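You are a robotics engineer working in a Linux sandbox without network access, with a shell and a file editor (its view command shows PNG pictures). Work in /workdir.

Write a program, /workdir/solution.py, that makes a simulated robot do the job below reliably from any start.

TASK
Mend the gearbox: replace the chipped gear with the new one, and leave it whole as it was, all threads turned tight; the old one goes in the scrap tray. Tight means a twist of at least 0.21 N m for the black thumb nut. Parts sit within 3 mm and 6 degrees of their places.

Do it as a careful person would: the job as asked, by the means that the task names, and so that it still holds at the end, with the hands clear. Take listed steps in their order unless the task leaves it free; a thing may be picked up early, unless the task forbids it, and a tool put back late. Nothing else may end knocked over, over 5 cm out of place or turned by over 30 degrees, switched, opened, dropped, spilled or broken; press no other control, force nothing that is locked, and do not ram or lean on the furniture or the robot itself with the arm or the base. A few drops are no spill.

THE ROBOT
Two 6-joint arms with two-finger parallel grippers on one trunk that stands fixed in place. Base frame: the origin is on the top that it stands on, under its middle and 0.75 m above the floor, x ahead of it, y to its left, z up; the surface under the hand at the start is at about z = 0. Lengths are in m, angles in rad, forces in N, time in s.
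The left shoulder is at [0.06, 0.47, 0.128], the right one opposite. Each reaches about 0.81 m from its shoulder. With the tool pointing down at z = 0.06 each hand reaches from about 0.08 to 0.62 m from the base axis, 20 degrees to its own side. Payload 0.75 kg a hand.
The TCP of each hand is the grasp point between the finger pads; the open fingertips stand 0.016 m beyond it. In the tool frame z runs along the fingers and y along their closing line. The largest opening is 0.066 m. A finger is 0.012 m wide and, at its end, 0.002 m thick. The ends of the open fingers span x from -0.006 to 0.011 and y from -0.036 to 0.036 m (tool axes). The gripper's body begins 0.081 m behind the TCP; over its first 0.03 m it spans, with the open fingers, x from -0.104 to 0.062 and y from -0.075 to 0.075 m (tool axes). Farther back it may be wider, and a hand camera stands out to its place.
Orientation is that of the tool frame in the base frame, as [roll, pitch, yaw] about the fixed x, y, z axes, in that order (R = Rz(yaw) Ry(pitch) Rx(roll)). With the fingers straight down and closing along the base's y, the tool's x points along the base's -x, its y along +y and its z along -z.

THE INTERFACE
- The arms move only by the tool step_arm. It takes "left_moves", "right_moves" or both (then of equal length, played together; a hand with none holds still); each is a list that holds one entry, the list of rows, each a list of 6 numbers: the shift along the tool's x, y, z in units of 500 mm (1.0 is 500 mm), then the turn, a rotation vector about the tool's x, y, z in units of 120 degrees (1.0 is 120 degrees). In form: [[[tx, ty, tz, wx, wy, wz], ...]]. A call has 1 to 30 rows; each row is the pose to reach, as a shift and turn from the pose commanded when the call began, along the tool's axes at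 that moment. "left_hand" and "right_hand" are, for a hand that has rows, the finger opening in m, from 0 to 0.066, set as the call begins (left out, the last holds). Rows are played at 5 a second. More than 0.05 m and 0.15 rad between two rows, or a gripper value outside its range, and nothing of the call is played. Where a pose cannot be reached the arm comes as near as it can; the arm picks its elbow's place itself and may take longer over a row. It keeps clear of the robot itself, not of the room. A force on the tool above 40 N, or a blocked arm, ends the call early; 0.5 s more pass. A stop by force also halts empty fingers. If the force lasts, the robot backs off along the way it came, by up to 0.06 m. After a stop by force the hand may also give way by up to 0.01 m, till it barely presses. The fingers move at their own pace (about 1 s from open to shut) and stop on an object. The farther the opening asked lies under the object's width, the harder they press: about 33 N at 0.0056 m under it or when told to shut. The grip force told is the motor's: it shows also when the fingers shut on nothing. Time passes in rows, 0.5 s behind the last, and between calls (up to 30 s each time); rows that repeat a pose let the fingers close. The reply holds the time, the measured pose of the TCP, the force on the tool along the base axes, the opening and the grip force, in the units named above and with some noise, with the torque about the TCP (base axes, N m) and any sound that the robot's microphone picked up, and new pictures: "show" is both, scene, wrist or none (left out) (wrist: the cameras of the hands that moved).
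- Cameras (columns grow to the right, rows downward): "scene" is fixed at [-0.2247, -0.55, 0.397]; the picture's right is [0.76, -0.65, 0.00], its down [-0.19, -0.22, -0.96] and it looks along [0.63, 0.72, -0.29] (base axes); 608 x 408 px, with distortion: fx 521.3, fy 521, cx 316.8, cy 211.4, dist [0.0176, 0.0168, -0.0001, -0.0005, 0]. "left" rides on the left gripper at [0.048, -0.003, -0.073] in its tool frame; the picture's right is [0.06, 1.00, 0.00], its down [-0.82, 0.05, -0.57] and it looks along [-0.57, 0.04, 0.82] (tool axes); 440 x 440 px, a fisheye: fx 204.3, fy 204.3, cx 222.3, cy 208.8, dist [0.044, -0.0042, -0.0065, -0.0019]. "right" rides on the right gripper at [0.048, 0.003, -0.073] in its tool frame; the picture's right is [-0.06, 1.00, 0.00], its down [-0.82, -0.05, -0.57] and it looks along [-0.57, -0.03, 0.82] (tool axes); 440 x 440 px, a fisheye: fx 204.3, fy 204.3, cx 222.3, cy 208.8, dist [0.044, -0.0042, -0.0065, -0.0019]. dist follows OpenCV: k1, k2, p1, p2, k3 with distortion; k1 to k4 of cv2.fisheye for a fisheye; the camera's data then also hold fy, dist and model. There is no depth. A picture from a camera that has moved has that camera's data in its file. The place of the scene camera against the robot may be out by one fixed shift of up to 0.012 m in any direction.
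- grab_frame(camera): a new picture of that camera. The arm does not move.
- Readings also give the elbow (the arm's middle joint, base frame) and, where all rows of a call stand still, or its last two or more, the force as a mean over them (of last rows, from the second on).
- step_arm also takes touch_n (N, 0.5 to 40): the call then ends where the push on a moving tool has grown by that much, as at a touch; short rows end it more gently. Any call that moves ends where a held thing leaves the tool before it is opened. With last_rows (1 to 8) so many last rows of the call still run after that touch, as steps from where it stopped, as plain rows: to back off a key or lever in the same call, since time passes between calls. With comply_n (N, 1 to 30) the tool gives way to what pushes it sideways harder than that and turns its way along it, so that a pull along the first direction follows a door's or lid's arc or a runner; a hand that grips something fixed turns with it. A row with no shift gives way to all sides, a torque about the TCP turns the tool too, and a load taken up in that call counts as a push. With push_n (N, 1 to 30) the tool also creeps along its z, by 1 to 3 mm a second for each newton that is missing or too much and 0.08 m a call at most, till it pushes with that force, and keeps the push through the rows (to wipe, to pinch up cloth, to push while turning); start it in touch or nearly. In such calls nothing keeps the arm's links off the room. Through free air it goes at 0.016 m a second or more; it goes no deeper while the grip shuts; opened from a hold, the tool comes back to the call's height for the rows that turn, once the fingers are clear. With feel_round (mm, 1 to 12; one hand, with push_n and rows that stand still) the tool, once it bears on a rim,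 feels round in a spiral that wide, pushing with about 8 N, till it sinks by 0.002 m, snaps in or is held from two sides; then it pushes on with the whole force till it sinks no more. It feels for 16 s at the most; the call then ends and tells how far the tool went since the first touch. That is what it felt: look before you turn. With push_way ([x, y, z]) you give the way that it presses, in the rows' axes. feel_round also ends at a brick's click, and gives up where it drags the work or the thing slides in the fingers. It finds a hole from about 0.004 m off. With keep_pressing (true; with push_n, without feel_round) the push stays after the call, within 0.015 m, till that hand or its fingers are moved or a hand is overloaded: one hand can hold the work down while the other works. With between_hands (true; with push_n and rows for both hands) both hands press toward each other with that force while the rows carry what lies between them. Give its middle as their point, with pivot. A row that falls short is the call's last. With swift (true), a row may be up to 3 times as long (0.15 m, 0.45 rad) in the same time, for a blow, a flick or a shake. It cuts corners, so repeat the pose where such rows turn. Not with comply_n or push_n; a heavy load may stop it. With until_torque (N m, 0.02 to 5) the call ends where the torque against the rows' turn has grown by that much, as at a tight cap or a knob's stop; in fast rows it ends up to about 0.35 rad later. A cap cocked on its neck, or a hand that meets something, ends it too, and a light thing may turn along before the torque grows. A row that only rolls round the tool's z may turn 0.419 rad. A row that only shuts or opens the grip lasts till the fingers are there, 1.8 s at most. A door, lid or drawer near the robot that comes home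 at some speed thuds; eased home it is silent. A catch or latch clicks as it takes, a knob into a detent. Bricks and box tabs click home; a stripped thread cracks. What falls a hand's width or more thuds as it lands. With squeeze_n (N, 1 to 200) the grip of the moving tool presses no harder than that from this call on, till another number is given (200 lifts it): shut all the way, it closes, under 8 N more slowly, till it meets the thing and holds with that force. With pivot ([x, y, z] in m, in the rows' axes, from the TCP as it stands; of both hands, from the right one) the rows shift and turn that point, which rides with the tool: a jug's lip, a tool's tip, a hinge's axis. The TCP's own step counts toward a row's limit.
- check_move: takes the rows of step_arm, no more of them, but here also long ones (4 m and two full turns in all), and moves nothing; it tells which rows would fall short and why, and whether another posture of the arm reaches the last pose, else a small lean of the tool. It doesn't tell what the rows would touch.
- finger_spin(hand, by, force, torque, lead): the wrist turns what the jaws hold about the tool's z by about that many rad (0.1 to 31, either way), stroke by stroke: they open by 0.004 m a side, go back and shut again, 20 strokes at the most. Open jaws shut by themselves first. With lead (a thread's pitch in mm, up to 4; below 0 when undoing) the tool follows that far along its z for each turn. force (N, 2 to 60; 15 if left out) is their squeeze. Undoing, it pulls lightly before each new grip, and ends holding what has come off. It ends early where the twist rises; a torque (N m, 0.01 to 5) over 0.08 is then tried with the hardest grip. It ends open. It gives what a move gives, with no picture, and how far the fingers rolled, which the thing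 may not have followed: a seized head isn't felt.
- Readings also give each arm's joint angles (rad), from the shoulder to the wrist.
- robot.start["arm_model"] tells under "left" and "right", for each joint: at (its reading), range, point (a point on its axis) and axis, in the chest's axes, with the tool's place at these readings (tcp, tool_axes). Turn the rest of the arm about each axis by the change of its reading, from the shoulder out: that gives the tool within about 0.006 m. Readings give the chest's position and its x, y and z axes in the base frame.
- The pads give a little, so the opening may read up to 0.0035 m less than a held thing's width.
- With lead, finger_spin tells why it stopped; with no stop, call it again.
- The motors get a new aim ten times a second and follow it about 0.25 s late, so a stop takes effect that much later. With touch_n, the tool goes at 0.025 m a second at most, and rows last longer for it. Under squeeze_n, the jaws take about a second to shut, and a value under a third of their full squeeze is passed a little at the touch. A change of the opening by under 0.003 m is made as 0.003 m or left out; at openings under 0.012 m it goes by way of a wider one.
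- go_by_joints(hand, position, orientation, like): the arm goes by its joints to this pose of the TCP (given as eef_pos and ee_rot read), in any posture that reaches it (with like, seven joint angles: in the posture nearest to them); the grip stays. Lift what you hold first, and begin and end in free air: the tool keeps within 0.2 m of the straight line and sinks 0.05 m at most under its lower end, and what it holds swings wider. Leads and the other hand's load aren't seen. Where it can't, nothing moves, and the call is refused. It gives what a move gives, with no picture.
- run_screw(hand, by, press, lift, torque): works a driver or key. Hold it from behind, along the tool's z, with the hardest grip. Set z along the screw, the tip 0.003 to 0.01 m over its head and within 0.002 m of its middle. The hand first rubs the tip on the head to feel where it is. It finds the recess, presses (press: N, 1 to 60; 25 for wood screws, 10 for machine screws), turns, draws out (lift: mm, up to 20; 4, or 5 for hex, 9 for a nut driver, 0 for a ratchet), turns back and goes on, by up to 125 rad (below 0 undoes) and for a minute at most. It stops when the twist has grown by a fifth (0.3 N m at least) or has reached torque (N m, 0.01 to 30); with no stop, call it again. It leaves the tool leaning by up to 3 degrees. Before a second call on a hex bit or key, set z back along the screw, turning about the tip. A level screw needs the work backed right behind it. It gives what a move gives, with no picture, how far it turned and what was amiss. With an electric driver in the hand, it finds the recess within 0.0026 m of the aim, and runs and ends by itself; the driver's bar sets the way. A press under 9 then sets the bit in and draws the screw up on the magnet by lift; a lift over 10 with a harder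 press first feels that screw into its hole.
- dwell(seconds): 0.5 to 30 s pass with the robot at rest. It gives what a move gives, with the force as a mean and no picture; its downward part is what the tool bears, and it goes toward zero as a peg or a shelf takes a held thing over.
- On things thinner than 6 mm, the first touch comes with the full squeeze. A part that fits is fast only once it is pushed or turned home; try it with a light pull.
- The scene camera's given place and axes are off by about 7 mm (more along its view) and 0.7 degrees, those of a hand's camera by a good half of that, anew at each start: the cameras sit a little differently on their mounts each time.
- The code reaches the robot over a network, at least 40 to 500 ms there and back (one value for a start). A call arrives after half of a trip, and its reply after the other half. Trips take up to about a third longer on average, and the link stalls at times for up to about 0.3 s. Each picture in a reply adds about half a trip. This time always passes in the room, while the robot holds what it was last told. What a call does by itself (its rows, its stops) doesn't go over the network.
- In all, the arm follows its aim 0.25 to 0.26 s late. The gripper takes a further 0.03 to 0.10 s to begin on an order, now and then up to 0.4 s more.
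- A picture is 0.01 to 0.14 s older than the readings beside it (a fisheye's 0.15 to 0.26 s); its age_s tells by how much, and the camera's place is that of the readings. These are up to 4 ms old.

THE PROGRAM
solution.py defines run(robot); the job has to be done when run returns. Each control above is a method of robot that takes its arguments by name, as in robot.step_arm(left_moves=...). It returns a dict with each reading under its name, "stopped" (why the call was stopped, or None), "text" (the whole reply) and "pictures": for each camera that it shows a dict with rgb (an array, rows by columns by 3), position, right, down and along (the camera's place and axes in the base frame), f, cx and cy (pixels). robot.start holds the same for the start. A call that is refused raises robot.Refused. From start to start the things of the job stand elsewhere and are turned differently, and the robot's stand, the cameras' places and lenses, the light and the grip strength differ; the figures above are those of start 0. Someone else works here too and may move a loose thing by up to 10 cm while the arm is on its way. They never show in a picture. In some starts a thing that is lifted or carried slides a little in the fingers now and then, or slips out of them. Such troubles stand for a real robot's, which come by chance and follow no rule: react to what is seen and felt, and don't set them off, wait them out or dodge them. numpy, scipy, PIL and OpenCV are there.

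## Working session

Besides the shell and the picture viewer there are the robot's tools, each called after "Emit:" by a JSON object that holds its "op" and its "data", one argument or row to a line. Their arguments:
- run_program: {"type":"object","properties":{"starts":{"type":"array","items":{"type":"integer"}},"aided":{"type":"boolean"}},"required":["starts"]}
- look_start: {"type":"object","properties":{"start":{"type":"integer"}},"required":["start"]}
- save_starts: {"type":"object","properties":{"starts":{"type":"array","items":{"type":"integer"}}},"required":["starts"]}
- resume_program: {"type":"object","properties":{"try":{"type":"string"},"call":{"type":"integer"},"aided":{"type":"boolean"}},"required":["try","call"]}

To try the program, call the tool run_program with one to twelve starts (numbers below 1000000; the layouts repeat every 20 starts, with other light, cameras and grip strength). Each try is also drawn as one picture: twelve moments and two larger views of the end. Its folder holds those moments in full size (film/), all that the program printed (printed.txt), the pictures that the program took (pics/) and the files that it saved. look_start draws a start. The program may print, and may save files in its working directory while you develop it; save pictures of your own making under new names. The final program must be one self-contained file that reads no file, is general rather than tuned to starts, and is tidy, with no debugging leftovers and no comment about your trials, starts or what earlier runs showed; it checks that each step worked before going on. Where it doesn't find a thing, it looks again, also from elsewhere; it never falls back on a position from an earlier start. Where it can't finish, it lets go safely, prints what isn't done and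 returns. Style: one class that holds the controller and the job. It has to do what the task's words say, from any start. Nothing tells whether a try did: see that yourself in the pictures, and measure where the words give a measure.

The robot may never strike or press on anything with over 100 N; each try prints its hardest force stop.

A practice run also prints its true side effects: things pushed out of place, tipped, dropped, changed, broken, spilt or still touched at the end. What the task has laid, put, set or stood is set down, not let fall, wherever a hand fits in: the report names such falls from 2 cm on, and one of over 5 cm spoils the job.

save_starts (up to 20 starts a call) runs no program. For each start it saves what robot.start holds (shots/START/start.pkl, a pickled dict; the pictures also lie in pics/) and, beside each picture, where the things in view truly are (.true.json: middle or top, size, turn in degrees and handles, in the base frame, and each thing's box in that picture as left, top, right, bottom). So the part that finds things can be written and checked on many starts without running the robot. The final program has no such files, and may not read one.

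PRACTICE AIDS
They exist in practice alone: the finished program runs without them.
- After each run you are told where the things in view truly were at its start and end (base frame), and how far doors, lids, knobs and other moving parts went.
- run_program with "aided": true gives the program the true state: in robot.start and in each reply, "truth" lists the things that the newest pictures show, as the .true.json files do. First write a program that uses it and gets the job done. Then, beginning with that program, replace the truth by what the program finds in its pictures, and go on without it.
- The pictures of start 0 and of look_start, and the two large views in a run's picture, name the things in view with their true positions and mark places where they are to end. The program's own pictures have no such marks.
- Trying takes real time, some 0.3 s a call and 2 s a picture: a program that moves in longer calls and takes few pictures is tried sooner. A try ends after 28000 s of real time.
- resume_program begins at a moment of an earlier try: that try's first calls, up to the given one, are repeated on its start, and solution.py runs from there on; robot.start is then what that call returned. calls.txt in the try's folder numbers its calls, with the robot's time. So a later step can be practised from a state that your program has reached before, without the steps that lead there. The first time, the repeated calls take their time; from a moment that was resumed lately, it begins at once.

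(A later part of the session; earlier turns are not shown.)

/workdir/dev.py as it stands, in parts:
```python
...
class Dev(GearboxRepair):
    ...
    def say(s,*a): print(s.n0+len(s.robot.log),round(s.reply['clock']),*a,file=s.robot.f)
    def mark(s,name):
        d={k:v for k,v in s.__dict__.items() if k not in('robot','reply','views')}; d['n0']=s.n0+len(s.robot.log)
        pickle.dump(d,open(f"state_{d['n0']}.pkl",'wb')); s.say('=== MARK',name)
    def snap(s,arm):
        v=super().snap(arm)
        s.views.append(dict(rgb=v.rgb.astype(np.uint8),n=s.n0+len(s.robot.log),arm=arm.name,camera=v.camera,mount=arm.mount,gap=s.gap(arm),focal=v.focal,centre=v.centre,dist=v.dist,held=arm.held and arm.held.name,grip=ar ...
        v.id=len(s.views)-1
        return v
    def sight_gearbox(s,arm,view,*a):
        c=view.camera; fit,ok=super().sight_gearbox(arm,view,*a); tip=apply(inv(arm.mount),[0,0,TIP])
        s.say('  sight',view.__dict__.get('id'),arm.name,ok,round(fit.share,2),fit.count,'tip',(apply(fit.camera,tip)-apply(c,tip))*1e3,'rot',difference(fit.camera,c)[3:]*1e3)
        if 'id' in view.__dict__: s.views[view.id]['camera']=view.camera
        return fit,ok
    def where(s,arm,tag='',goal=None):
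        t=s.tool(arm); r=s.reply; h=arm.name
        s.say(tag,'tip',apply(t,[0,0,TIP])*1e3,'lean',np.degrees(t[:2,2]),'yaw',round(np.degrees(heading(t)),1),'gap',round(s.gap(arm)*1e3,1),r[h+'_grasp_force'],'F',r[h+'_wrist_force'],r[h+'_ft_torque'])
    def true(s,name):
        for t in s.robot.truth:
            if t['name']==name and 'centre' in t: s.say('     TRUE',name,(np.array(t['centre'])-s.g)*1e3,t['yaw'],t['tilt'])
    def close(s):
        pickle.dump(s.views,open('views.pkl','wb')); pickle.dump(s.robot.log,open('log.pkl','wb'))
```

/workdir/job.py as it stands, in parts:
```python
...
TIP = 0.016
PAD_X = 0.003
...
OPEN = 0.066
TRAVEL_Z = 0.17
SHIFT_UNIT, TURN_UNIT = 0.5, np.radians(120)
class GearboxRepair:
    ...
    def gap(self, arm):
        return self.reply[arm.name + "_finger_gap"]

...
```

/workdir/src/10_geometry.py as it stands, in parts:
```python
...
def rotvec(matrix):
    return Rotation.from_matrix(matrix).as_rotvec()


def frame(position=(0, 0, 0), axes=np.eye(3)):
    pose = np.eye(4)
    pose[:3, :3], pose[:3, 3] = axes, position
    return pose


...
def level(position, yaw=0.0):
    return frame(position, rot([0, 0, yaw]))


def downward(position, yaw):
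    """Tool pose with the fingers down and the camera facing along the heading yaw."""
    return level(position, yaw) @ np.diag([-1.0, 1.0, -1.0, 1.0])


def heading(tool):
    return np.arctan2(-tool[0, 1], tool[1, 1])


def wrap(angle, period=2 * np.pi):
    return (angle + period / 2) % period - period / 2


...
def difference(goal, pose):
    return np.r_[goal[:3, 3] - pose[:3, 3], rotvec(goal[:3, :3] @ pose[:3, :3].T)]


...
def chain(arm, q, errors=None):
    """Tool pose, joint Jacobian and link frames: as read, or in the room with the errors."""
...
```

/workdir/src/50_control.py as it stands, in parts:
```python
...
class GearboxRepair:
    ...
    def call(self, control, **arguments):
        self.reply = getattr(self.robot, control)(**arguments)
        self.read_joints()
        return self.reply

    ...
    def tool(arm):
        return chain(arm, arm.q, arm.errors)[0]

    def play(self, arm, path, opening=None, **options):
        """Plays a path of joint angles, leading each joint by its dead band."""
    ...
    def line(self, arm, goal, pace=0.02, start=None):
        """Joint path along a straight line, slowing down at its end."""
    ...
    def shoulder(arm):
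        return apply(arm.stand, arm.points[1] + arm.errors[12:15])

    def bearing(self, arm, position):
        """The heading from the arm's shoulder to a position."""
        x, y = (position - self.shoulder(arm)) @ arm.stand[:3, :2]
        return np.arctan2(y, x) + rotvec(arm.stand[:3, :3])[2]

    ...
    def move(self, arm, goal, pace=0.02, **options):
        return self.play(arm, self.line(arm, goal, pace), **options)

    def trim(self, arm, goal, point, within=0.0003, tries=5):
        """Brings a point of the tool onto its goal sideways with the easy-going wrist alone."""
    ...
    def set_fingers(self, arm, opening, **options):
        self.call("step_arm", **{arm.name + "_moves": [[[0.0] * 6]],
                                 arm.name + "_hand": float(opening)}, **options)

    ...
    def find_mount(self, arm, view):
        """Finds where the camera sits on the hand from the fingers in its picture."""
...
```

```bash
cd /workdir && cat src/30_parts.py src/50_control.py dev.py exp.py solution.py show.py
```

```text
# ---------------------------------------------------------------- the gearbox

SHAFT_Y, STUD_Y = 0.022, 0.092
SHAFT_TOP, STUD_TOP = 0.110, 0.123
GEAR_HEIGHT = 0.013
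LAYER = [0.0362 + 0.0131 * k for k in range(5)]
PLATE_Z, NUT_Z = 0.101, 0.111
HOUSING = np.array([[46.4, 50], [20.5, 109.7], [-20.5, 109.7], [-46.4, 50],
                    [-50.2, -54.7], [-20.3, -109.7], [20.3, -109.7], [50.2, -54.7]]) / 1000


def fixed_solids():
    """What stays in place: base, housing, bolts, posts, shafts and the three lowest gears."""
    solids = [prism(oblong(0.065, 0.1347), 0.0009, 0.0104, BLUE),
              prism(bevelled(HOUSING, 0.003), 0.0104, 0.0316, GREY)]
    solids += [prism(ring(0.0073, 12) + at, 0.0104, 0.0152, GREY) for at in oblong(0.05, 0.12)]
    for y, radius, top in ((-SHAFT_Y, 0.031, LAYER[1]), (SHAFT_Y, 0.022, LAYER[2])):
        solids.append(prism(ring(radius, 16) + [0, y], 0.0316, top, UNSEEN))
    for side in (-1, 1):
        for y, radius, top in ((STUD_Y, 0.0105, PLATE_Z), (STUD_Y, 0.0045, STUD_TOP),
                               (SHAFT_Y, 0.0075, SHAFT_TOP)):
            solids.append(prism(ring(radius, 12) + [0, side * y], 0.0316, top, UNSEEN))
    return solids


def make_part(name, sort, y, z, radius, height, solids, teeth=0):
    """A loose part; its frame lies in the middle of its underside."""
    return Record(name=name, sort=sort, seat=frame([0, y, z]), pose=frame([0, y, z]), radius=radius,
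                  height=height, solids=solids, teeth=teeth, fitted=True)


def make_gear(name, teeth, side, layer, hub=False):
    radius = 0.001 * (teeth + 2)
    solids = [prism(ring(radius), 0, GEAR_HEIGHT, UNSEEN)]
    solids += [prism(ring(0.0135), GEAR_HEIGHT, 0.025, UNSEEN)] * hub
    return make_part(name, "gear", side * SHAFT_Y, LAYER[layer], radius, GEAR_HEIGHT, solids, teeth)


def make_parts():
    """The parts in the order in which they come off, the chipped gear last."""
    nut = [prism(ring(0.0136), 0.0064, 0.0144, BLACK), prism(ring(0.008), 0, 0.0064, UNSEEN)]
    plate = [prism(bevelled(oblong(x, y), 0.004), 0, 0.01, STEEL)
             for x, y in ((0.0232, 0.0452), (0.0151, 0.1079))]
    return [make_part("left thumb nut", "nut", STUD_Y, NUT_Z, 0.014, 0.0145, nut),
            make_part("right thumb nut", "nut", -STUD_Y, NUT_Z, 0.014, 0.0145, nut),
            make_part("end plate", "plate", 0, PLATE_Z, 0.023, 0.01, plate),
            make_part("bronze collar", "collar", -SHAFT_Y, LAYER[4], 0.013, 0.012,
                      [prism(ring(0.013), 0, 0.012, UNSEEN)]),
            make_gear("hub gear", 25, 1, 3, hub=True),
            make_gear("nineteen-tooth gear", 19, -1, 3),
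            make_gear("left twenty-two-tooth gear", 22, 1, 2),
            make_gear("right twenty-two-tooth gear", 22, -1, 2),
            make_gear("chipped gear", 25, -1, 1)]


OPEN = 0.066
TRAVEL_Z = 0.17
SHIFT_UNIT, TURN_UNIT = 0.5, np.radians(120)


class GearboxRepair:
    """The controller of both arms, and the job."""

    def __init__(self, robot):
        self.robot = robot
        self.reply = robot.start
        self.arms = {name: self.make_arm(name) for name in ("left", "right")}
        self.parts = make_parts()
        self.read_joints()

    def make_arm(self, name):
        model = self.robot.start["arm_model"][name]
        chest = np.round(self.robot.start["chest position"], 3)
        tool_axes = Rotation.from_matrix(np.transpose(model["tool_axes"])).as_matrix()
        limits = np.array(model["range"])[JOINTS].T + [[0.03], [-0.03]]
        limits[0, 2] = 0.33
        arm = Record(name=name, side=1 if name == "left" else -1, limits=limits,
                     zero=np.array(model["at"])[JOINTS], axes=unit(np.array(model["axis"])[JOINTS]),
                     points=np.array(model["point"])[JOINTS] + chest,
                     tool=frame(model["tcp"] + chest, tool_axes), stand=np.eye(4),
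                     errors=np.zeros(len(ERROR_SIZE)), sightings=[], wind=np.zeros(6),
                     held=None, grip=None)
        arm.mount = inv(arm.tool) @ make_view(self.robot.start["pictures"][name]).read
        return arm

    # ------------------------------------------------------------ readings and moves

    def call(self, control, **arguments):
        self.reply = getattr(self.robot, control)(**arguments)
        self.read_joints()
        return self.reply

    def read_joints(self):
        """The joint and the pose readings are both rounded, so their mean is used."""
        for name, arm in self.arms.items():
            q = np.array(self.reply[name + "_joint angles"])[JOINTS]
            axes = Rotation.from_euler("xyz", self.reply[name + "_ee_rot"]).as_matrix()
            arm.q = (q + joints_for(arm, frame(self.reply[name + "_eef_pos"], axes), q)[0]) / 2

    def gap(self, arm):
        return self.reply[arm.name + "_finger_gap"]

    @staticmethod
    def tool(arm):
        return chain(arm, arm.q, arm.errors)[0]

    def play(self, arm, path, opening=None, **options):
        """Plays a path of joint angles, leading each joint by its dead band."""
        for begin in range(0, len(path), 30):
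            start, rows = arm.q, []
            origin, wind, aim = inv(chain(arm, start + arm.wind)[0]), arm.wind, start
            for q in path[begin:begin + 30]:
                moves = np.abs(q - aim) > 0.0004 + 0.1 * DEAD_BAND
                wind = np.where(moves, np.sign(q - aim) * DEAD_BAND, wind)
                aim = np.where(moves, q, aim)
                row = origin @ chain(arm, aim + wind)[0]
                rows.append([*(row[:3, 3] / SHIFT_UNIT), *(rotvec(row[:3, :3]) / TURN_UNIT)])
            arguments = {arm.name + "_moves": [rows], **options}
            if opening is not None:
                arguments[arm.name + "_hand"] = float(opening)
            self.call("step_arm", **arguments)
            followed = (arm.q - start) * np.sign(wind) > 0.003
            slack = np.clip(aim + wind - arm.q, -DEAD_BAND, DEAD_BAND)
            arm.wind = np.where(followed, wind, slack)
            arm.strain = aim + wind - arm.q - arm.wind
            if self.reply["stopped"]:
                arm.wind = np.zeros(6)
                return False
        return True

    def line(self, arm, goal, pace=0.02, start=None):
        """Joint path along a straight line, slowing down at its end."""
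        q = arm.q if start is None else start
        pose = chain(arm, q, arm.errors)[0]
        shift = goal[:3, 3] - pose[:3, 3]
        swing = self.wrist_turn(arm, goal) - self.wrist_turn(arm, pose)
        lean = rotvec(rot([0, 0, -swing]) @ goal[:3, :3] @ pose[:3, :3].T)
        count = int(max(norm(shift) / pace, (abs(swing) + norm(lean)) / 0.1)) + 1
        shares = np.arange(1.0, count + 1)
        if norm(shift) / count > 0.006 or abs(swing) > 0.1:
            shares = np.r_[0.3, shares[:-1], count - 0.4, count - 0.1, count]
        path = []
        for share in shares / count:
            axes = rot([0, 0, swing * share]) @ rot(lean * share) @ pose[:3, :3]
            q, _ = joints_for(arm, frame(pose[:3, 3] + shift * share, axes), q, arm.errors)
            path.append(q)
        return path

    @staticmethod
    def shoulder(arm):
        return apply(arm.stand, arm.points[1] + arm.errors[12:15])

    def bearing(self, arm, position):
        """The heading from the arm's shoulder to a position."""
        x, y = (position - self.shoulder(arm)) @ arm.stand[:3, :2]
        return np.arctan2(y, x) + rotvec(arm.stand[:3, :3])[2]

    def wrist_turn(self, arm, pose):
        """The pose's heading, counted so that it never passes the wrist's stop."""
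        bearing = self.bearing(arm, pose[:3, 3])
        return bearing + wrap(heading(pose) - bearing)

    def move(self, arm, goal, pace=0.02, **options):
        return self.play(arm, self.line(arm, goal, pace), **options)

    def trim(self, arm, goal, point, within=0.0003, tries=5):
        """Brings a point of the tool onto its goal sideways with the easy-going wrist alone."""
        for _ in range(tries):
            pose, jacobian, _ = chain(arm, arm.q, arm.errors)
            miss = np.r_[(apply(goal, point) - apply(pose, point))[:2], difference(goal, pose)[5]]
            if norm(miss[:2]) < within and abs(miss[2]) < within * 12:
                return True
            jacobian[:3] += np.cross(jacobian[3:].T, pose[:3, :3] @ point).T
            step = np.linalg.solve(jacobian[[0, 1, 5], 3:], miss)
            self.play(arm, [arm.q + np.r_[0, 0, 0, np.clip(0.8 * step, -0.03, 0.03)]])
        return False

    def set_fingers(self, arm, opening, **options):
        self.call("step_arm", **{arm.name + "_moves": [[[0.0] * 6]],
                                 arm.name + "_hand": float(opening)}, **options)

    # ------------------------------------------------------------ looking and calibration

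    def snap(self, arm):
        """A picture from the hand at rest."""
        self.call("dwell", seconds=0.5)
        view = make_view(self.robot.grab_frame(camera=arm.name)["pictures"][arm.name])
        view.fingers = moved(finger_solids(self.gap(arm)), inv(arm.mount))
        view.camera = self.tool(arm) @ arm.mount
        return view

    def gearbox(self):
        fitted = [moved(part.solids, part.pose) for part in self.parts if part.fitted]
        return sum(fitted, fixed_solids())

    def sight_gearbox(self, arm, view, reaches=(5, 3, 2.5)):
        """Refines the arm's calibration from a picture that shows the gearbox."""
        load = []
        if arm.held:
            load = [(low, high, UNSEEN) for low, high, _ in moved(arm.held.solids, inv(arm.mount) @ arm.grip)]
        solids = self.gearbox()
        fit = track(view, view.camera, lambda c: edge_sites(view, c, solids, moved(load, c)), reaches)
        if fit.share < 0.7 or fit.count < 150:
            return fit, False
        lever = np.eye(6)
        lever[:3, 3:] = np.cross(np.eye(3), fit.camera[:3, 3]).T
        spread = 0.5 * lever @ inv(fit.information) @ lever.T
        spread += np.diag(np.square([0.0002] * 3 + [0.0008] * 3))
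        arm.sightings.append((arm.q, fit.camera, inv(spread)))
        del arm.sightings[12:-40]
        arm.errors = fit_errors(arm)
        view.camera = self.tool(arm) @ arm.mount
        return fit, True

    def find_mount(self, arm, view):
        """Finds where the camera sits on the hand from the fingers in its picture."""
        gap = self.gap(arm)
        fit = track(view, arm.mount, lambda m: finger_sites(view, m, gap), (20, 10, 5, 2.5, 2.5),
                    hold=[0.006] * 3 + [0.008] * 3)
        if fit.share > 0.75:
            arm.mount = fit.camera
        return fit, fit.share > 0.75

"""debug harness: logs calls, checkpoints state"""
import pickle,glob,os,time,traceback,job
from job import *
np.set_printoptions(precision=1,suppress=True,linewidth=200)
class Spy:
    def __init__(s,r): s.r=r; s.start=r.start; s.Refused=r.Refused; s.log=[]; s.f=open('log.txt','w',buffering=1)
    def __getattr__(s,n):
        def f(**k):
            o=getattr(s.r,n)(**k); s.log.append((n,k,{a:b for a,b in o.items() if a!='pictures'}))
            if 'truth' in o: s.truth=o['truth']
            if o.get('stopped') or n in('finger_spin','check_move') or 'sound' in o['text'] or 'feel_round' in k:
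                print('   !!',len(s.log),n,o.get('stopped'),'|'.join(l for l in o['text'].split('\n') if not l.startswith(('left_','right_','chest','left joints','right joints'))),file=s.f)
            return o
        return f
class Dev(GearboxRepair):
    def __init__(s,robot,state=None):
        s.views=[]; spy=Spy(robot); s.n0=0
        if state:
            s.robot=spy; s.reply=robot.start; s.__dict__.update(pickle.load(open(state,'rb'))); s.read_joints()
        else: super().__init__(spy)
    def say(s,*a): print(s.n0+len(s.robot.log),round(s.reply['clock']),*a,file=s.robot.f)
    def mark(s,name):
        d={k:v for k,v in s.__dict__.items() if k not in('robot','reply','views')}; d['n0']=s.n0+len(s.robot.log)
        pickle.dump(d,open(f"state_{d['n0']}.pkl",'wb')); s.say('=== MARK',name)
    def snap(s,arm):
        v=super().snap(arm)
        s.views.append(dict(rgb=v.rgb.astype(np.uint8),n=s.n0+len(s.robot.log),arm=arm.name,camera=v.camera,mount=arm.mount,gap=s.gap(arm),focal=v.focal,centre=v.centre,dist=v.dist,held=arm.held and arm.held.name,grip=arm.grip,parts=[(p.name,p.pose,p.fitted) for p in s.parts],truth=s.robot.__dict__.get('truth'),stand=arm.stand))
        v.id=len(s.views)-1
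        return v
    def sight_gearbox(s,arm,view,*a):
        c=view.camera; fit,ok=super().sight_gearbox(arm,view,*a); tip=apply(inv(arm.mount),[0,0,TIP])
        s.say('  sight',view.__dict__.get('id'),arm.name,ok,round(fit.share,2),fit.count,'tip',(apply(fit.camera,tip)-apply(c,tip))*1e3,'rot',difference(fit.camera,c)[3:]*1e3)
        if 'id' in view.__dict__: s.views[view.id]['camera']=view.camera
        return fit,ok
    def where(s,arm,tag='',goal=None):
        t=s.tool(arm); r=s.reply; h=arm.name
        s.say(tag,'tip',apply(t,[0,0,TIP])*1e3,'lean',np.degrees(t[:2,2]),'yaw',round(np.degrees(heading(t)),1),'gap',round(s.gap(arm)*1e3,1),r[h+'_grasp_force'],'F',r[h+'_wrist_force'],r[h+'_ft_torque'])
    def true(s,name):
        for t in s.robot.truth:
            if t['name']==name and 'centre' in t: s.say('     TRUE',name,(np.array(t['centre'])-s.g)*1e3,t['yaw'],t['tilt'])
    def close(s):
        pickle.dump(s.views,open('views.pkl','wb')); pickle.dump(s.robot.log,open('log.pkl','wb'))
from dev import *
def rest(s,a): s.move(a,a.stand@downward([.28,a.side*.45,.25],-a.side*.5))
def setup(s):
    g=[t for t in s.robot.start['truth'] if t['name']=='end plate'][0]['centre']; s.g=g=np.array([g[0],g[1],0])
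    L,R=s.arms['left'],s.arms['right']
    for a in (L,R): a.stand=frame(-g)
    rest(s,L)
    for a in (R,L):
        s.move(a,a.stand@downward([.28,a.side*.35,.17],-a.side*1.2)); m=a.mount; fit,ok=s.find_mount(a,s.snap(a)); s.say('mount',fit.share,difference(a.mount,m)*1e3)
        for i,(x,y,z,yaw) in enumerate([(0,.08,.2,-1.57),(0,.1,.16,-2.3),(-.05,.03,.16,-1.3),(.01,.0,.16,-1.57),(-.02,.0,.16,-.6),(0,.1,.16,0),(0,0,.16,.8),(0,.0,.16,1.5),(-.02,-.05,.16,0)]):
            G=downward([x,y*a.side,z],yaw*a.side); d=G[:2,3]-s.shoulder(a)[:2]; G[:2,3]-=d*max(0,1-.54/norm(d))
            s.move(a,G); s.sight_gearbox(a,s.snap(a),(20,14,8,5,3,2.5) if i<3 else (8,5,3,2.5))
        if a is R: rest(s,a)
    s.mark('calibrated')
def come(s,a,G,pt,opening=None):
    up=lambda d: frame([0,0,d])@G
    s.move(a,up(.03),opening=opening); s.where(a,'  30'); s.move(a,up(.018),.004); s.where(a,'  18'); n=len(s.robot.log); s.trim(a,G,pt); s.where(a,f'  trim{len(s.robot.log)-n}')
    s.sight_gearbox(a,s.snap(a))
    s.move(a,up(.005),.004); s.where(a,'   5'); s.move(a,G,.003); s.where(a,'   0');n=len(s.robot.log); s.trim(a,G,pt); s.where(a,f'  trim{len(s.robot.log)-n}')
def roll(s,a,ang,pace=.35,**k):
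    n=int(abs(ang)/pace)+1
    s.call('step_arm',**{a.name+'_moves':[[[0,0,0,0,0,-ang*i/n/TURN_UNIT] for i in range(1,n+1)]]},**k)
def tipz(s,a): return apply(s.tool(a),[0,0,TIP])[2]
def rel(s,a,d,pace=.003,**k): return s.move(a,frame(d)@s.tool(a),pace,**k)
import sys; sys.path.insert(0,'/workdir')
from exp import *
def run(robot):
    s=Dev(robot,'/workdir/runs/004_start9/state_74.pkl')
    def tn():
        t=max([t for t in s.robot.truth if t['name']=='black thumb nut'],key=lambda t:t['centre'][1]); s.say('      TRUE',(np.array(t['centre'])-s.g)*1e3,t['yaw'],t['tilt'],t['foot_top_z'])
    try:
        a=s.arms['left']; rel(s,a,[0,0,.003],opening=.038); b=s.bearing(a,s.tool(a)[:3,3]); z=.114
        for i in range(16):
            roll(s,a,b-1.9-s.wrist_turn(a,s.tool(a)))
            G=downward([0,STUD_Y,z+TIP],heading(s.tool(a))); s.trim(a,G,np.array([0,0,.008]),.0005); s.where(a,'back')
            s.set_fingers(a,0); z=tipz(s,a)
            if i==0:
                for j in range(5): roll(s,a,.015); s.where(a,'  crack')
            roll(s,a,3.8); s.where(a,'turned'); z1=tipz(s,a)
            rel(s,a,[0,0,.005]); s.where(a,'pulled'); s.snap(a); tn()
            if tipz(s,a)-z1>.0035: break
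            s.call('step_arm',left_moves=[[[0,0,.0045/.5,0,0,0]]]); s.set_fingers(a,.038)
        rel(s,a,[0,0,.02]); s.where(a,'up'); s.snap(a); tn(); s.mark('nut off')
    finally: s.close()
"""show.py run idx... [crop=x,y,w,h] [z=2] [n=4]"""
import sys,glob,pickle,cv2,numpy as np
from mont import mont
o=dict(a.split('=') for a in sys.argv[2:] if '=' in a); ix=[int(a) for a in sys.argv[2:] if '=' not in a]
d=sorted(glob.glob('runs/'+sys.argv[1]+'*'))[-1]; V=pickle.load(open(d+'/views.pkl','rb')); x,y,w,h=map(int,o.get('crop','110,60,220,180').split(',')); z=float(o.get('z',2))
def f(i):
    im=cv2.resize(V[i]['rgb'][y:y+h,x:x+w,::-1],None,fx=z,fy=z,interpolation=cv2.INTER_CUBIC); cv2.putText(im,f"{i%len(V)}/{V[i]['n']}",(3,14),0,.5,(0,255,0)); return im
mont([f(i) for i in ix],int(o.get('n',4)))
```

```bash
cd /workdir && ls runs runs/005_start9 && cat mont.py tr.py && sed -n 1,200p vis.py | grep -n "def " && python3 -c "
import json
t=json.load(open('shots/9/pics/000_left.true.json')) if True else None
print(json.dumps(t)[:3000])
"; ls shots/9 shots/9/pics
```

```text
runs:
002_start19
003_start12
003_start2
003_start8
003_start9
004_start9
005_start9

runs/005_start9:
calls.txt
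film
film.png
log.pkl
log.txt
pics
printed.txt
solution.py
state_260.pkl
views.pkl
import cv2,numpy as np,sys,glob
def mont(ims,n=4,out='v/a.png'):
    ims=list(ims)
    while len(ims)%n: ims.append(np.zeros_like(ims[0]))
    cv2.imwrite(out,np.vstack([np.hstack(ims[i:i+n]) for i in range(0,len(ims),n)]))
if __name__=='__main__': mont([cv2.imread(f) for f in sys.argv[1:]])
import json,sys,glob
def things(s):
    out=[]
    for f in sorted(glob.glob(f'shots/{s}/pics/*.true.json')):
        for t in json.load(open(f))['things']:
            t=dict(t); t.pop('box',None)
            if t not in out: out.append(t)
    return out
if __name__=='__main__':
  for s in sys.argv[1:]:
    print('---',s)
    for t in things(s):
        if 'centre' in t: print(f"{t['name']:26s}",t['centre'],t['size'],t['yaw'],t['tilt'],t['foot_top_z'])
4:def apply(M,P): return np.asarray(P)@M[:3,:3].T+M[:3,3]
5:def project(lens,P):
9:def rays(lens,uv):
15:def lens_of(p): return (p['f'],p['fy'],p['cx'],p['cy'],p['dist'])
16:def sample(img,uv): return cv2.remap(img,uv[...,0].astype(np.float32),uv[...,1].astype(np.float32),cv2.INTER_LINEAR)
17:def rectify(p,C,c,z,half,res):
22:def ring(r,n=24,phase=0.):
25:def mirrored(q):
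27:def prism(outline,z0,z1,kind,at=(0,0),pose=np.eye(4),taper=1.):
30:def faces(s):
35:def cast(solids,eye,D):
45:def outline(s,eye,step):
56:def finger_solids(tool,gap):
65:    def __init__(s,p):
69:def edge_sites(v,C,solids,step=.012):
85:def find_edges(v,uv,n,want,reach):
94:def twist(x): return T(rot(x[3:]),x[:3])
95:def jacobian(lens,Pc,n):
98:def track(v,C,model,hand,reaches=(14,8,5,3,2)):
109:def draw(v,res,scale=2):
{"time_s": 0.0, "things": [{"name": "twenty-eight-tooth gear", "centre": [0.29, -0.002, 0.043], "size": [0.06, 0.06, 0.013], "yaw": 96.0, "tilt": 0, "foot_top_z": [0.036, 0.049]}, {"name": "sixteen-tooth gear", "centre": [0.29, 0.042, 0.043], "size": [0.036, 0.036, 0.013], "yaw": -90.0, "tilt": 0, "foot_top_z": [0.036, 0.049]}, {"name": "new gear", "centre": [0.464, 0.286, 0.007], "size": [0.053, 0.054, 0.013], "yaw": -129.0, "tilt": 0, "foot_top_z": [0.0, 0.013]}, {"name": "nineteen-tooth gear", "centre": [0.29, 0.042, 0.056], "size": [0.041, 0.042, 0.013], "yaw": -90.0, "tilt": 0, "foot_top_z": [0.049, 0.062]}, {"name": "twenty-two-tooth gear", "centre": [0.29, -0.002, 0.069], "size": [0.048, 0.047, 0.013], "yaw": 98.0, "tilt": 0, "foot_top_z": [0.062, 0.076]}, {"name": "twenty-two-tooth gear", "centre": [0.29, 0.042, 0.069], "size": [0.048, 0.047, 0.013], "yaw": -90.0, "tilt": 0, "foot_top_z": [0.062, 0.076]}, {"name": "nineteen-tooth gear", "centre": [0.29, -0.002, 0.082], "size": [0.041, 0.042, 0.013], "yaw": 99.0, "tilt": 0, "foot_top_z": [0.076, 0.089]}, {"name": "hub gear", "centre": [0.29, 0.042, 0.088], "size": [0.053, 0.054, 0.025], "yaw": -90.0, "tilt": 0, "foot_top_z": [0.076, 0.101]}, {"name": "bronze collar", "centre": [0.29, -0.002, 0.095], "size": [0.026, 0.026, 0.012], "yaw": -90.0, "tilt": 0, "foot_top_z": [0.089, 0.101]}, {"name":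 "end plate", "centre": [0.29, 0.02, 0.106], "size": [0.216, 0.046, 0.01], "yaw": -90.0, "tilt": 0, "foot_top_z": [0.101, 0.111], "box": [67, 62, 250, 125]}, {"name": "black thumb nut", "centre": [0.29, 0.112, 0.118], "size": [0.028, 0.028, 0.015], "yaw": -90.0, "tilt": 0, "foot_top_z": [0.111, 0.126], "box": [220, 76, 249, 104]}, {"name": "black thumb nut", "centre": [0.29, -0.072, 0.118], "size": [0.028, 0.028, 0.015], "yaw": -90.0, "tilt": 0, "foot_top_z": [0.111, 0.126], "box": [61, 81, 90, 113]}, {"name": "chipped gear", "centre": [0.29, -0.002, 0.056], "size": [0.053, 0.053, 0.013], "yaw": 97.0, "tilt": 0, "foot_top_z": [0.049, 0.062]}, {"name": "scrap tray", "top": [0.366, -0.236, 0.004], "size": [0.134, 0.104], "yaw": -77.0}, {"name": "scrap tray", "centre": [0.366, -0.236, 0.016], "size": [0.14, 0.11, 0.032], "yaw": -77.0, "tilt": 0, "foot_top_z": [0.0, 0.032], "box": [14, 97, 94, 180]}, {"name": "packing card", "centre": [0.36, 0.28, 0.003], "size": [0.1, 0.11, 0.006], "yaw": -87.0, "tilt": 0, "foot_top_z": [0.0, 0.006], "box": [287, 109, 358, 177]}]}
shots/9:
pics
start.pkl

shots/9/pics:
000_left.json
000_left.png
000_left.true.json
000_right.json
000_right.png
000_right.true.json
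000_scene.json
000_scene.png
000_scene.true.json
```

View /workdir/start0/pics/000_left.png

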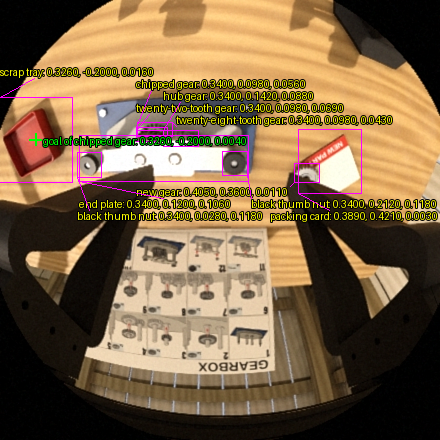

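```bash
cd /workdir && cat > exp.py <<'EOF'
from dev import *
def above(pose,d): return frame([0,0,d])@pose
class X(Dev):
    def rest(s,a): s.travel(a,a.stand@downward([.28,a.side*.45,.25],-a.side*.5))
    def setup(s):
        g=[t for t in s.robot.start['truth'] if t['name']=='end plate'][0]['centre']; s.g=g=np.array([g[0],g[1],0])
        L,R=s.arms['left'],s.arms['right']
        for a in (L,R): a.stand=frame(-g)
        s.rest(L)
        for a in (R,L):
            s.move(a,a.stand@downward([.28,a.side*.35,.17],-a.side*1.2)); m=a.mount; fit,ok=s.find_mount(a,s.snap(a)); s.say('mount',fit.share,difference(a.mount,m)*1e3)
            for i,(x,y,z,yaw) in enumerate([(0,.08,.2,-1.57),(0,.1,.16,-2.3),(-.05,.03,.16,-1.3),(.01,.0,.16,-1.57),(-.02,.0,.16,-.6),(0,.1,.16,0),(0,0,.16,.8),(0,.0,.16,1.5),(-.02,-.05,.16,0)]):
                G=downward([x,y*a.side,z],yaw*a.side); d=G[:2,3]-s.shoulder(a)[:2]; G[:2,3]-=d*max(0,1-.54/norm(d))
                s.move(a,G); s.sight_gearbox(a,s.snap(a),(20,14,8,5,3,2.5) if i<3 else (8,5,3,2.5))
            if a is R: s.rest(a)
        s.mark('calibrated')
    def tr(s,p,tag=''):
        nm={'nut':'black thumb nut'}.get(p.sort,p.name.replace('left ','').replace('right ',''))
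        c=[t for t in s.robot.truth if t['name']==nm and 'centre' in t]
        if not c: return s.say('      TRUE none',nm)
        t=min(c,key=lambda t:norm(np.array(t['centre'])-s.g-p.pose[:3,3]))
        s.say('      TRUE',tag,p.name,(np.array(t['centre'])-s.g)[:2]*1e3,'foot',t['foot_top_z'][0]*1e3,'yaw',t['yaw'],'tilt',t['tilt'],'| est',p.pose[:3,3]*1e3)
    def travel(s,a,goal,**k):
        pose=s.tool(a); path=[]; stops=[goal]
        if norm((goal-pose)[:2,3])>.03 or abs(wrap(heading(goal)-heading(pose)))>.3:
            stops=[above(p,TRAVEL_Z-p[2,3]) for p in (pose,goal) if p[2,3]<TRAVEL_Z-.004]+stops
        for stop in stops: path+=s.line(a,stop,.025,path[-1] if path else None)
        return s.play(a,path,**k)
    def relax(s,a):
        row=inv(chain(a,a.q+a.wind+a.strain)[0])@chain(a,a.q)[0]
        s.call('step_arm',**{a.name+'_moves':[[[*(row[:3,3]/SHIFT_UNIT),*(rotvec(row[:3,:3])/TURN_UNIT)]]]}); a.wind=np.zeros(6); a.strain=np.zeros(6)
    def wrist(s,a): return a.q[5]*np.sign(a.axes[5]@a.tool[:3,2])
    def roll(s,a,by,opening=None,pace=.38,**k):
        n=int(abs(by)/pace)+1
        rows=[[0,0,0,0,0,by*i/n/TURN_UNIT] for i in range(opening is None,n+1)]
        if opening is not None: k[a.name+'_hand']=opening
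        w=s.wrist(a); s.call('step_arm',**{a.name+'_moves':[rows]},**k); return s.wrist(a)-w
    def hold_for(s,p):
        return np.array([.0005 if p.sort=='nut' else PAD_X,0,TIP+(-.003 if p.sort=='plate' else .003)])
    def reach_for(s,a,p,yaw):
        pt=s.hold_for(p); G=downward(p.pose[:3,3],yaw)@frame(-pt); op=min(OPEN,2*p.radius+.016)
        s.travel(a,above(G,.035),opening=OPEN); v=s.snap(a); s.where(a,'  hover'); s.tr(p)
        if p.fitted: s.sight_gearbox(a,v)
        s.move(a,above(G,.018),.005,opening=op); s.trim(a,G,pt,.0015)
        s.move(a,above(G,.005),.005); s.where(a,'   5'); s.move(a,G,.003); s.where(a,'   0'); n=len(s.robot.log); s.trim(a,G,pt,.0005); s.where(a,f'  trim{len(s.robot.log)-n}')
        return G,pt
    def took(s,a,p):
        a.held=p; a.grip=inv(s.tool(a))@p.pose; s.say('  grip',a.grip[:3,3]*1e3); a.grip[1,3]=0; p.fitted=False
    def upd(s,a): a.held.pose=s.tool(a)@a.grip
    def pick(s,a,p,yaw):
        s.say('PICK',p.name); G,pt=s.reach_for(a,p,yaw); s.set_fingers(a,0); s.where(a,'  shut'); s.snap(a); s.tr(p); s.took(a,p); s.lift(a)
    def lift(s,a):
        p=a.held; T=s.tool(a); s.move(a,above(T,(.16 if p.pose[2,3]>.03 else .06)-T[2,3]),.006); s.where(a,'  lifted'); s.upd(a); s.snap(a); s.tr(p)
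    def let_go(s,a):
        p=a.held; s.upd(a); s.relax(a); s.set_fingers(a,min(OPEN,s.gap(a)+.012)); s.where(a,'  opened'); a.held=None
        T=s.tool(a); s.move(a,above(T,.035),.008); s.snap(a); s.tr(p)
    def park(s,a,xy,yaw,z=0):
        p=a.held; s.say('PARK',p.name); G=downward([*xy,z],yaw)@frame(-a.grip[:3,3])
        s.travel(a,above(G,.03)); s.upd(a); s.snap(a); s.tr(p); s.move(a,above(G,.008),.006); s.where(a,'   8'); s.move(a,above(G,-.004),.003); s.where(a,'  -4'); s.upd(a); s.say('  foot',p.pose[2,3]*1e3,'strain',a.strain*1e3)
        s.let_go(a); p.pose=level(p.pose[:3,3],np.arctan2(p.pose[1,0],p.pose[0,0])); p.yaw=yaw
    def unscrew(s,a,p):
        s.say('UNSCREW',p.name); G,pt=s.reach_for(a,p,s.bearing(a,p.pose[:3,3])); s.relax(a); s.where(a,'  relaxed'); total=0
        for i in range(12):
            s.roll(a,1.9-s.wrist(a),.038); s.where(a,'  back')
            s.trim(a,downward(p.pose[:3,3],heading(s.tool(a))),np.zeros(3),.001)
            total-=s.roll(a,-3.8,0.); s.where(a,f'  turned {total:.1f}')
        p.pose=above(p.seat,.0075); s.snap(a); s.tr(p); s.took(a,p); s.lift(a)
EOF
cat > solution.py <<'EOF'
import sys; sys.path.insert(0,'/workdir')
from exp import *
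def run(robot):
    s=X(robot,'/workdir/runs/004_start9/state_62.pkl')
    try:
        L,R=s.arms['left'],s.arms['right']; P=s.parts; Y=-np.pi/2
        s.unscrew(L,P[0]); s.park(L,(-.11,.2),Y); s.rest(L); s.mark('nut0')
        s.unscrew(R,P[1]); s.park(R,(-.08,-.22),-Y); s.rest(R); s.mark('nut1')
        for p,xy in zip(P[2:],[(-.03,.29),(-.1,.26),(.05,.37),(.13,.37),(.13,.45),(.05,.45),(-.12,.1)]):
            s.pick(L,p,Y); s.park(L,xy,Y); s.mark(p.name)
    finally: s.close()
EOF
python3 tr.py 9 | grep -v tooth
```

```text
--- 9
new gear                   [0.464, 0.286, 0.007] [0.053, 0.054, 0.013] -129.0 0 [0.0, 0.013]
hub gear                   [0.29, 0.042, 0.088] [0.053, 0.054, 0.025] -90.0 0 [0.076, 0.101]
bronze collar              [0.29, -0.002, 0.095] [0.026, 0.026, 0.012] -90.0 0 [0.089, 0.101]
end plate                  [0.29, 0.02, 0.106] [0.216, 0.046, 0.01] -90.0 0 [0.101, 0.111]
black thumb nut            [0.29, 0.112, 0.118] [0.028, 0.028, 0.015] -90.0 0 [0.111, 0.126]
black thumb nut            [0.29, -0.072, 0.118] [0.028, 0.028, 0.015] -90.0 0 [0.111, 0.126]
chipped gear               [0.29, -0.002, 0.056] [0.053, 0.053, 0.013] 97.0 0 [0.049, 0.062]
scrap tray                 [0.366, -0.236, 0.016] [0.14, 0.11, 0.032] -77.0 0 [0.0, 0.032]
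packing card               [0.36, 0.28, 0.003] [0.1, 0.11, 0.006] -87.0 0 [0.0, 0.006]
```

Emit:
{"op": "resume_program", "data": {
  "try": "004_start9",
  "call": 62,
  "aided": true
}}

```text
start 9: the program crashed; ended at 542 s after 202 calls; force stops 4, the hardest at 52 N; side effects: gear holder is still touched; picture: runs/006_start9/film.png
truly, at the start (base frame, m): twenty-eight-tooth gear middle [0.29, -0.002, 0.043], turned 96.0 degrees; sixteen-tooth gear middle [0.29, 0.042, 0.043], turned -90.0 degrees; new gear middle [0.464, 0.286, 0.007], turned -129.0 degrees; nineteen-tooth gear middle [0.29, 0.042, 0.056], turned -90.0 degrees; twenty-two-tooth gear middle [0.29, -0.002, 0.069], turned 98.0 degrees; twenty-two-tooth gear middle [0.29, 0.042, 0.069], turned -90.0 degrees; nineteen-tooth gear middle [0.29, -0.002, 0.082], turned 99.0 degrees; hub gear middle [0.29, 0.042, 0.088], turned -90.0 degrees; bronze collar middle [0.29, -0.002, 0.095], turned -90.0 degrees; end plate middle [0.29, 0.02, 0.106], turned -90.0 degrees; black thumb nut middle [0.29, 0.112, 0.118], turned -90.0 degrees; black thumb nut middle [0.29, -0.072, 0.118], turned -90.0 degrees; chipped gear middle [0.29, -0.002, 0.056], turned 97.0 degrees; scrap tray top [0.366, -0.236, 0.004], turned -77.0 degrees; scrap tray middle [0.366, -0.236, 0.016], turned -77.0 degrees; packing card middle [0.36, 0.28, 0.003], turned -87.0 degrees
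truly, at the end (base frame, m): twenty-eight-tooth gear middle [0.29, -0.002, 0.043], turned 96.0 degrees; sixteen-tooth gear middle [0.29, 0.042, 0.043], turned -90.0 degrees; new gear middle [0.464, 0.286, 0.007], turned -129.0 degrees; nineteen-tooth gear middle [0.29, 0.042, 0.056], turned -90.0 degrees; twenty-two-tooth gear middle [0.29, -0.002, 0.069], turned 98.0 degrees; twenty-two-tooth gear middle [0.29, 0.042, 0.069], turned -90.0 degrees; nineteen-tooth gear middle [0.29, -0.002, 0.082], turned 99.0 degrees; hub gear middle [0.341, 0.392, 0.013], turned -90.0 degrees; bronze collar middle [0.191, 0.279, 0.006], turned -88.0 degrees; end plate middle [0.257, 0.311, 0.005], turned -89.0 degrees; black thumb nut middle [0.181, 0.221, 0.008], turned -157.0 degrees; black thumb nut middle [0.211, -0.201, 0.008], turned -102.0 degrees; chipped gear middle [0.29, -0.002, 0.056], turned 97.0 degrees; scrap tray middle [0.366, -0.236, 0.016], turned -77.0 degrees; leaflet middle [0.597, 0.003, 0.133], turned -93.0 degrees; packing card middle [0.36, 0.28, 0.003], turned -87.0 degrees
Traceback (most recent call last):
  File "solution.py", line 10, in run
    s.pick(L,p,Y); s.park(L,xy,Y); s.mark(p.name)
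                   ~~~~~~^^^^^^^^
  File "/workdir/exp.py", line 60, in park
    s.let_go(a); p.pose=level(p.pose[:3,3],np.arctan2(p.pose[1,0],p.pose[0,0])); p.yaw=yaw
    ~~~~~~~~^^^
  File "/workdir/exp.py", line 55, in let_go
    p=a.held; s.upd(a); s.relax(a); s.set_fingers(a,min(OPEN,s.gap(a)+.012)); s.where(a,'  opened'); a.held=None
                        ~~~~~~~^^^
  File "/workdir/exp.py", line 31, in relax
    s.call('step_arm',**{a.name+'_moves':[[[*(row[:3,3]/SHIFT_UNIT),*(rotvec(row[:3,:3])/TURN_UNIT)]]]}); a.wind=np.zeros(6); a.strain=np.zeros(6)
    ~~~~~~^^^^^^^^^^^^^^^^^^^^^^^^^^^^^^^^^^^^^^^^^^^^^^^^^^^^^^^^^^^^^^^^^^^^^^^^^^^^^^^^^^^^^^^^^^^^^^
  File "/workdir/job.py", line 442, in call
    self.reply = getattr(self.robot, control)(**arguments)
                 ~~~~~~~~~~~~~~~~~~~~~~~~~~~~^^^^^^^^^^^^^
  File "/workdir/dev.py", line 9, in f
    o=getattr(s.r,n)(**k); s.log.append((n,k,{a:b for a,b in o.items() if a!='pictures'}))
Refused: row 1 steps farther than a row can; nothing moved
```

```bash
cd /workdir && sed 's/  */ /g; s/\[ /[/g' runs/006_start9/log.txt | cut -c1-170 | awk 'NR<=52'
```

```text
62 119 UNSCREW left thumb nut
65 125 hover tip [1.1 91.3 147.8] lean [-0.1 -0.1] yaw -57.4 gap 66.1 0.1 F [2.7, -4.3, 4.0] [0.2, 0.2, 0.06]
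65 125 TRUE left thumb nut [0. 92.] foot 111.0 yaw -90.0 tilt 0 | est [0. 92. 111.]
65 125 sight 0 left True 0.9 350 tip [0.7 0. -0. ] rot [-3.8 1.4 -1.9]
67 129 5 tip [0.4 91.2 119.1] lean [-0. -0.3] yaw -57.4 gap 44.1 0.0 F [2.9, -2.3, 4.7] [0.24, 0.23, 0.06]
68 130 0 tip [0.2 91.9 114.1] lean [0. 0.3] yaw -57.7 gap 44.1 0.0 F [1.4, -1.4, 5.4] [0.27, 0.23, 0.02]
68 130 trim0 tip [0.2 91.9 114.1] lean [0. 0.3] yaw -57.7 gap 44.1 0.0 F [1.4, -1.4, 5.4] [0.27, 0.23, 0.02]
69 131 relaxed tip [-0.5 93.5 113.1] lean [-0.2 0.7] yaw -57.7 gap 44.1 0.0 F [-2.6, 5.7, -3.5] [-0.32, -0.1, -0.02]
70 134 back tip [-1. 92.7 113.6] lean [0.1 0.8] yaw -165.9 gap 38.0 0.1 F [0.1, -0.6, 1.1] [0.25, 0.13, 0.01]
72 138 turned 3.8 tip [-0. 91.5 114.3] lean [0.5 0.5] yaw 50.5 gap 26.1 32.9 F [-2.4, 4.9, -0.3] [0.23, 0.18, -0.01]
73 141 back tip [0.4 91.4 114.4] lean [0.5 0.5] yaw -165.2 gap 38.0 0.0 F [0.1, 0.3, 0.1] [0.15, 0.04, 0.0]
74 145 turned 7.6 tip [-0.3 91.2 114.9] lean [0.5 0.5] yaw 51.2 gap 26.1 33.1 F [-2.2, 5.0, 0.4] [0.24, 0.2, -0.01]
75 148 back tip [0.5 91.2 114.9] lean [0.6 0.4] yaw -165.5 gap 38.3 0.1 F [-0.9, -0.1, -0.3] [0.12, 0.05, 0.0]
77 153 turned 11.3 tip [0.2 91.9 115.1] lean [0.6 0.6] yaw 50.7 gap 26.7 33.2 F [-0.7, -0.6, 0.6] [0.25, 0.21, -0.04]
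78 156 back tip [0.6 92.1 115.1] lean [0.6 0.7] yaw -164.8 gap 37.7 0.1 F [-0.1, 0.9, -0.5] [-0.17, -0.01, 0.04]
79 160 turned 15.1 tip [-0.1 91.4 115.3] lean [0.5 0.5] yaw 51.0 gap 27.0 32.8 F [-3.0, 1.5, -0.3] [0.29, 0.19, -0.06]
80 163 back tip [0.3 92.2 115.4] lean [0.5 0.7] yaw -165.2 gap 38.0 0.0 F [-1.8, 2.5, -1.9] [-0.22, -0.17, -0.01]
81 166 turned 18.9 tip [-0.1 91.6 115.9] lean [0.5 0.5] yaw 51.6 gap 26.4 33.0 F [0.2, -1.4, -0.6] [0.06, 0.15, -0.1]
82 170 back tip [0.2 92.4 116. ] lean [0.5 0.7] yaw -165.6 gap 38.3 0.2 F [1.5, -3.5, 1.7] [0.2, 0.05, 0.01]
83 173 turned 22.7 tip [0.2 91.8 116.1] lean [0.7 0.6] yaw 50.8 gap 26.1 32.7 F [2.6, -3.1, 5.0] [0.22, 0.16, -0.05]
84 177 back tip [-0.3 92.2 115.9] lean [0.6 0.7] yaw -165.4 gap 38.0 0.0 F [2.2, -4.1, 1.6] [0.16, 0.06, 0.03]
85 180 turned 26.4 tip [0.1 91.8 115.9] lean [0.7 0.6] yaw 51.0 gap 26.4 32.8 F [0.6, -1.0, 3.0] [0.03, -0.02, -0.07]
86 184 back tip [0. 92.2 115.7] lean [0.5 0.6] yaw -165.9 gap 38.6 0.0 F [1.7, -4.0, 1.1] [0.18, 0.04, -0.02]
87 188 turned 30.2 tip [0.1 91.7 115.8] lean [0.7 0.6] yaw 50.8 gap 27.0 32.7 F [1.1, -1.8, 0.5] [0.41, 0.24, -0.04]
88 191 back tip [0.5 92.1 115.7] lean [0.6 0.6] yaw -165.3 gap 37.7 0.0 F [1.0, -2.6, 0.8] [0.02, 0.0, 0.01]
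89 194 turned 34.0 tip [-0.2 91.5 115.8] lean [0.6 0.6] yaw 50.9 gap 26.7 33.1 F [-2.2, 1.4, 0.7] [-0.04, -0.03, -0.08]
90 198 back tip [0.4 92. 115.7] lean [0.6 0.6] yaw -165.2 gap 37.7 0.0 F [-1.2, 2.5, -1.1] [-0.18, -0.04, 0.04]
91 201 turned 37.8 tip [0. 91.8 116.1] lean [0.7 0.7] yaw 51.0 gap 26.1 33.7 F [-3.2, 4.9, -1.2] [-0.18, -0.21, -0.05]
92 205 back tip [0.5 92.1 116. ] lean [0.6 0.6] yaw -165.6 gap 38.0 0.0 F [0.8, -1.2, 1.1] [-0.02, -0.05, -0.01]
93 208 turned 41.6 tip [-0.3 92. 116.5] lean [0.7 0.6] yaw 50.8 gap 26.1 32.9 F [1.7, -2.3, 0.6] [0.19, 0.09, -0.03]
94 212 back tip [-0.4 92.1 116.3] lean [0.6 0.6] yaw -165.4 gap 38.3 0.1 F [1.0, -1.1, 1.1] [0.06, -0.01, -0.01]
95 215 turned 45.3 tip [-0.3 91.7 116.4] lean [0.7 0.5] yaw 50.9 gap 26.7 33.0 F [-1.3, 3.7, -0.4] [-0.11, -0.11, -0.04]
97 217 TRUE left thumb nut [0. 92.] foot 118.0 yaw -12.0 tilt 1 | est [0. 92. 118.5]
97 217 grip [-0.1 0.1 13.9]
98 219 lifted tip [0.2 92. 138.2] lean [0.3 0.8] yaw 51.7 gap 26.7 33.7 F [-2.1, 0.6, -8.0] [-0.2, -0.2, -0.02]
100 220 TRUE left thumb nut [0. 92.] foot 142.0 yaw -15.0 tilt 1 | est [0.2 92.1 140.3]
100 220 PARK left thumb nut
104 232 TRUE left thumb nut [-111. 202.] foot 27.0 yaw -156.0 tilt 1 | est [-111.2 200.4 27.4]
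105 234 8 tip [-109.4 200.3 6.9] lean [0. -0.1] yaw -90.0 gap 26.4 32.9 F [0.3, -2.6, 5.1] [0.26, 0.15, 0.05]
106 236 -4 tip [-109.7 200.2 -0.7] lean [0.2 -0.3] yaw -89.8 gap 26.7 33.0 F [0.1, 3.5, 31.7] [0.53, 0.74, 0.04]
106 236 foot 1.3911532502068562 strain [-0.4 18.4 1.3 2.9 -13.7 -6.5]
108 238 opened tip [-109.8 199.9 -0.6] lean [0.3 -0.4] yaw -89.6 gap 38.6 0.0 F [0.9, -3.1, -0.8] [0.05, -0.01, -0.04]
111 242 TRUE left thumb nut [-109. 201.] foot 0.0 yaw -157.0 tilt 0 | est [-109.8 200.1 1.4]
112 248 === MARK nut0
112 248 UNSCREW right thumb nut
115 254 hover tip [-2.2 -91.4 135.9] lean [-1.2 -1.2] yaw 61.1 gap 66.1 0.1 F [0.5, 1.3, 2.9] [-0.17, 0.14, -0.03]
115 254 TRUE right thumb nut [0. -92.] foot 111.0 yaw -90.0 tilt 0 | est [0. -92. 111.]
115 254 sight 5 right True 0.95 310 tip [0.4 0.3 0.1] rot [2.2 2.4 -0.3]
119 259 5 tip [1.2 -92.4 120.9] lean [-0. 0.1] yaw 60.6 gap 44.1 0.0 F [1.6, 1.1, 3.4] [-0.18, 0.09, 0.03]
120 261 0 tip [0.7 -91.7 115.8] lean [0. 0.2] yaw 60.6 gap 44.1 0.1 F [1.0, 0.3, 3.6] [-0.14, 0.13, 0.03]
125 266 trim5 tip [0.1 -91.8 111.8] lean [0.1 -0.3] yaw 60.8 gap 44.1 0.0 F [-4.4, -9.0, -0.9] [-0.13, 0.05, -0.04]
126 267 relaxed tip [0.1 -90.2 112.9] lean [0.1 0. ] yaw 60.7 gap 44.1 0.0 F [-3.4, -7.8, -3.7] [0.14, -0.15, -0.02]
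```

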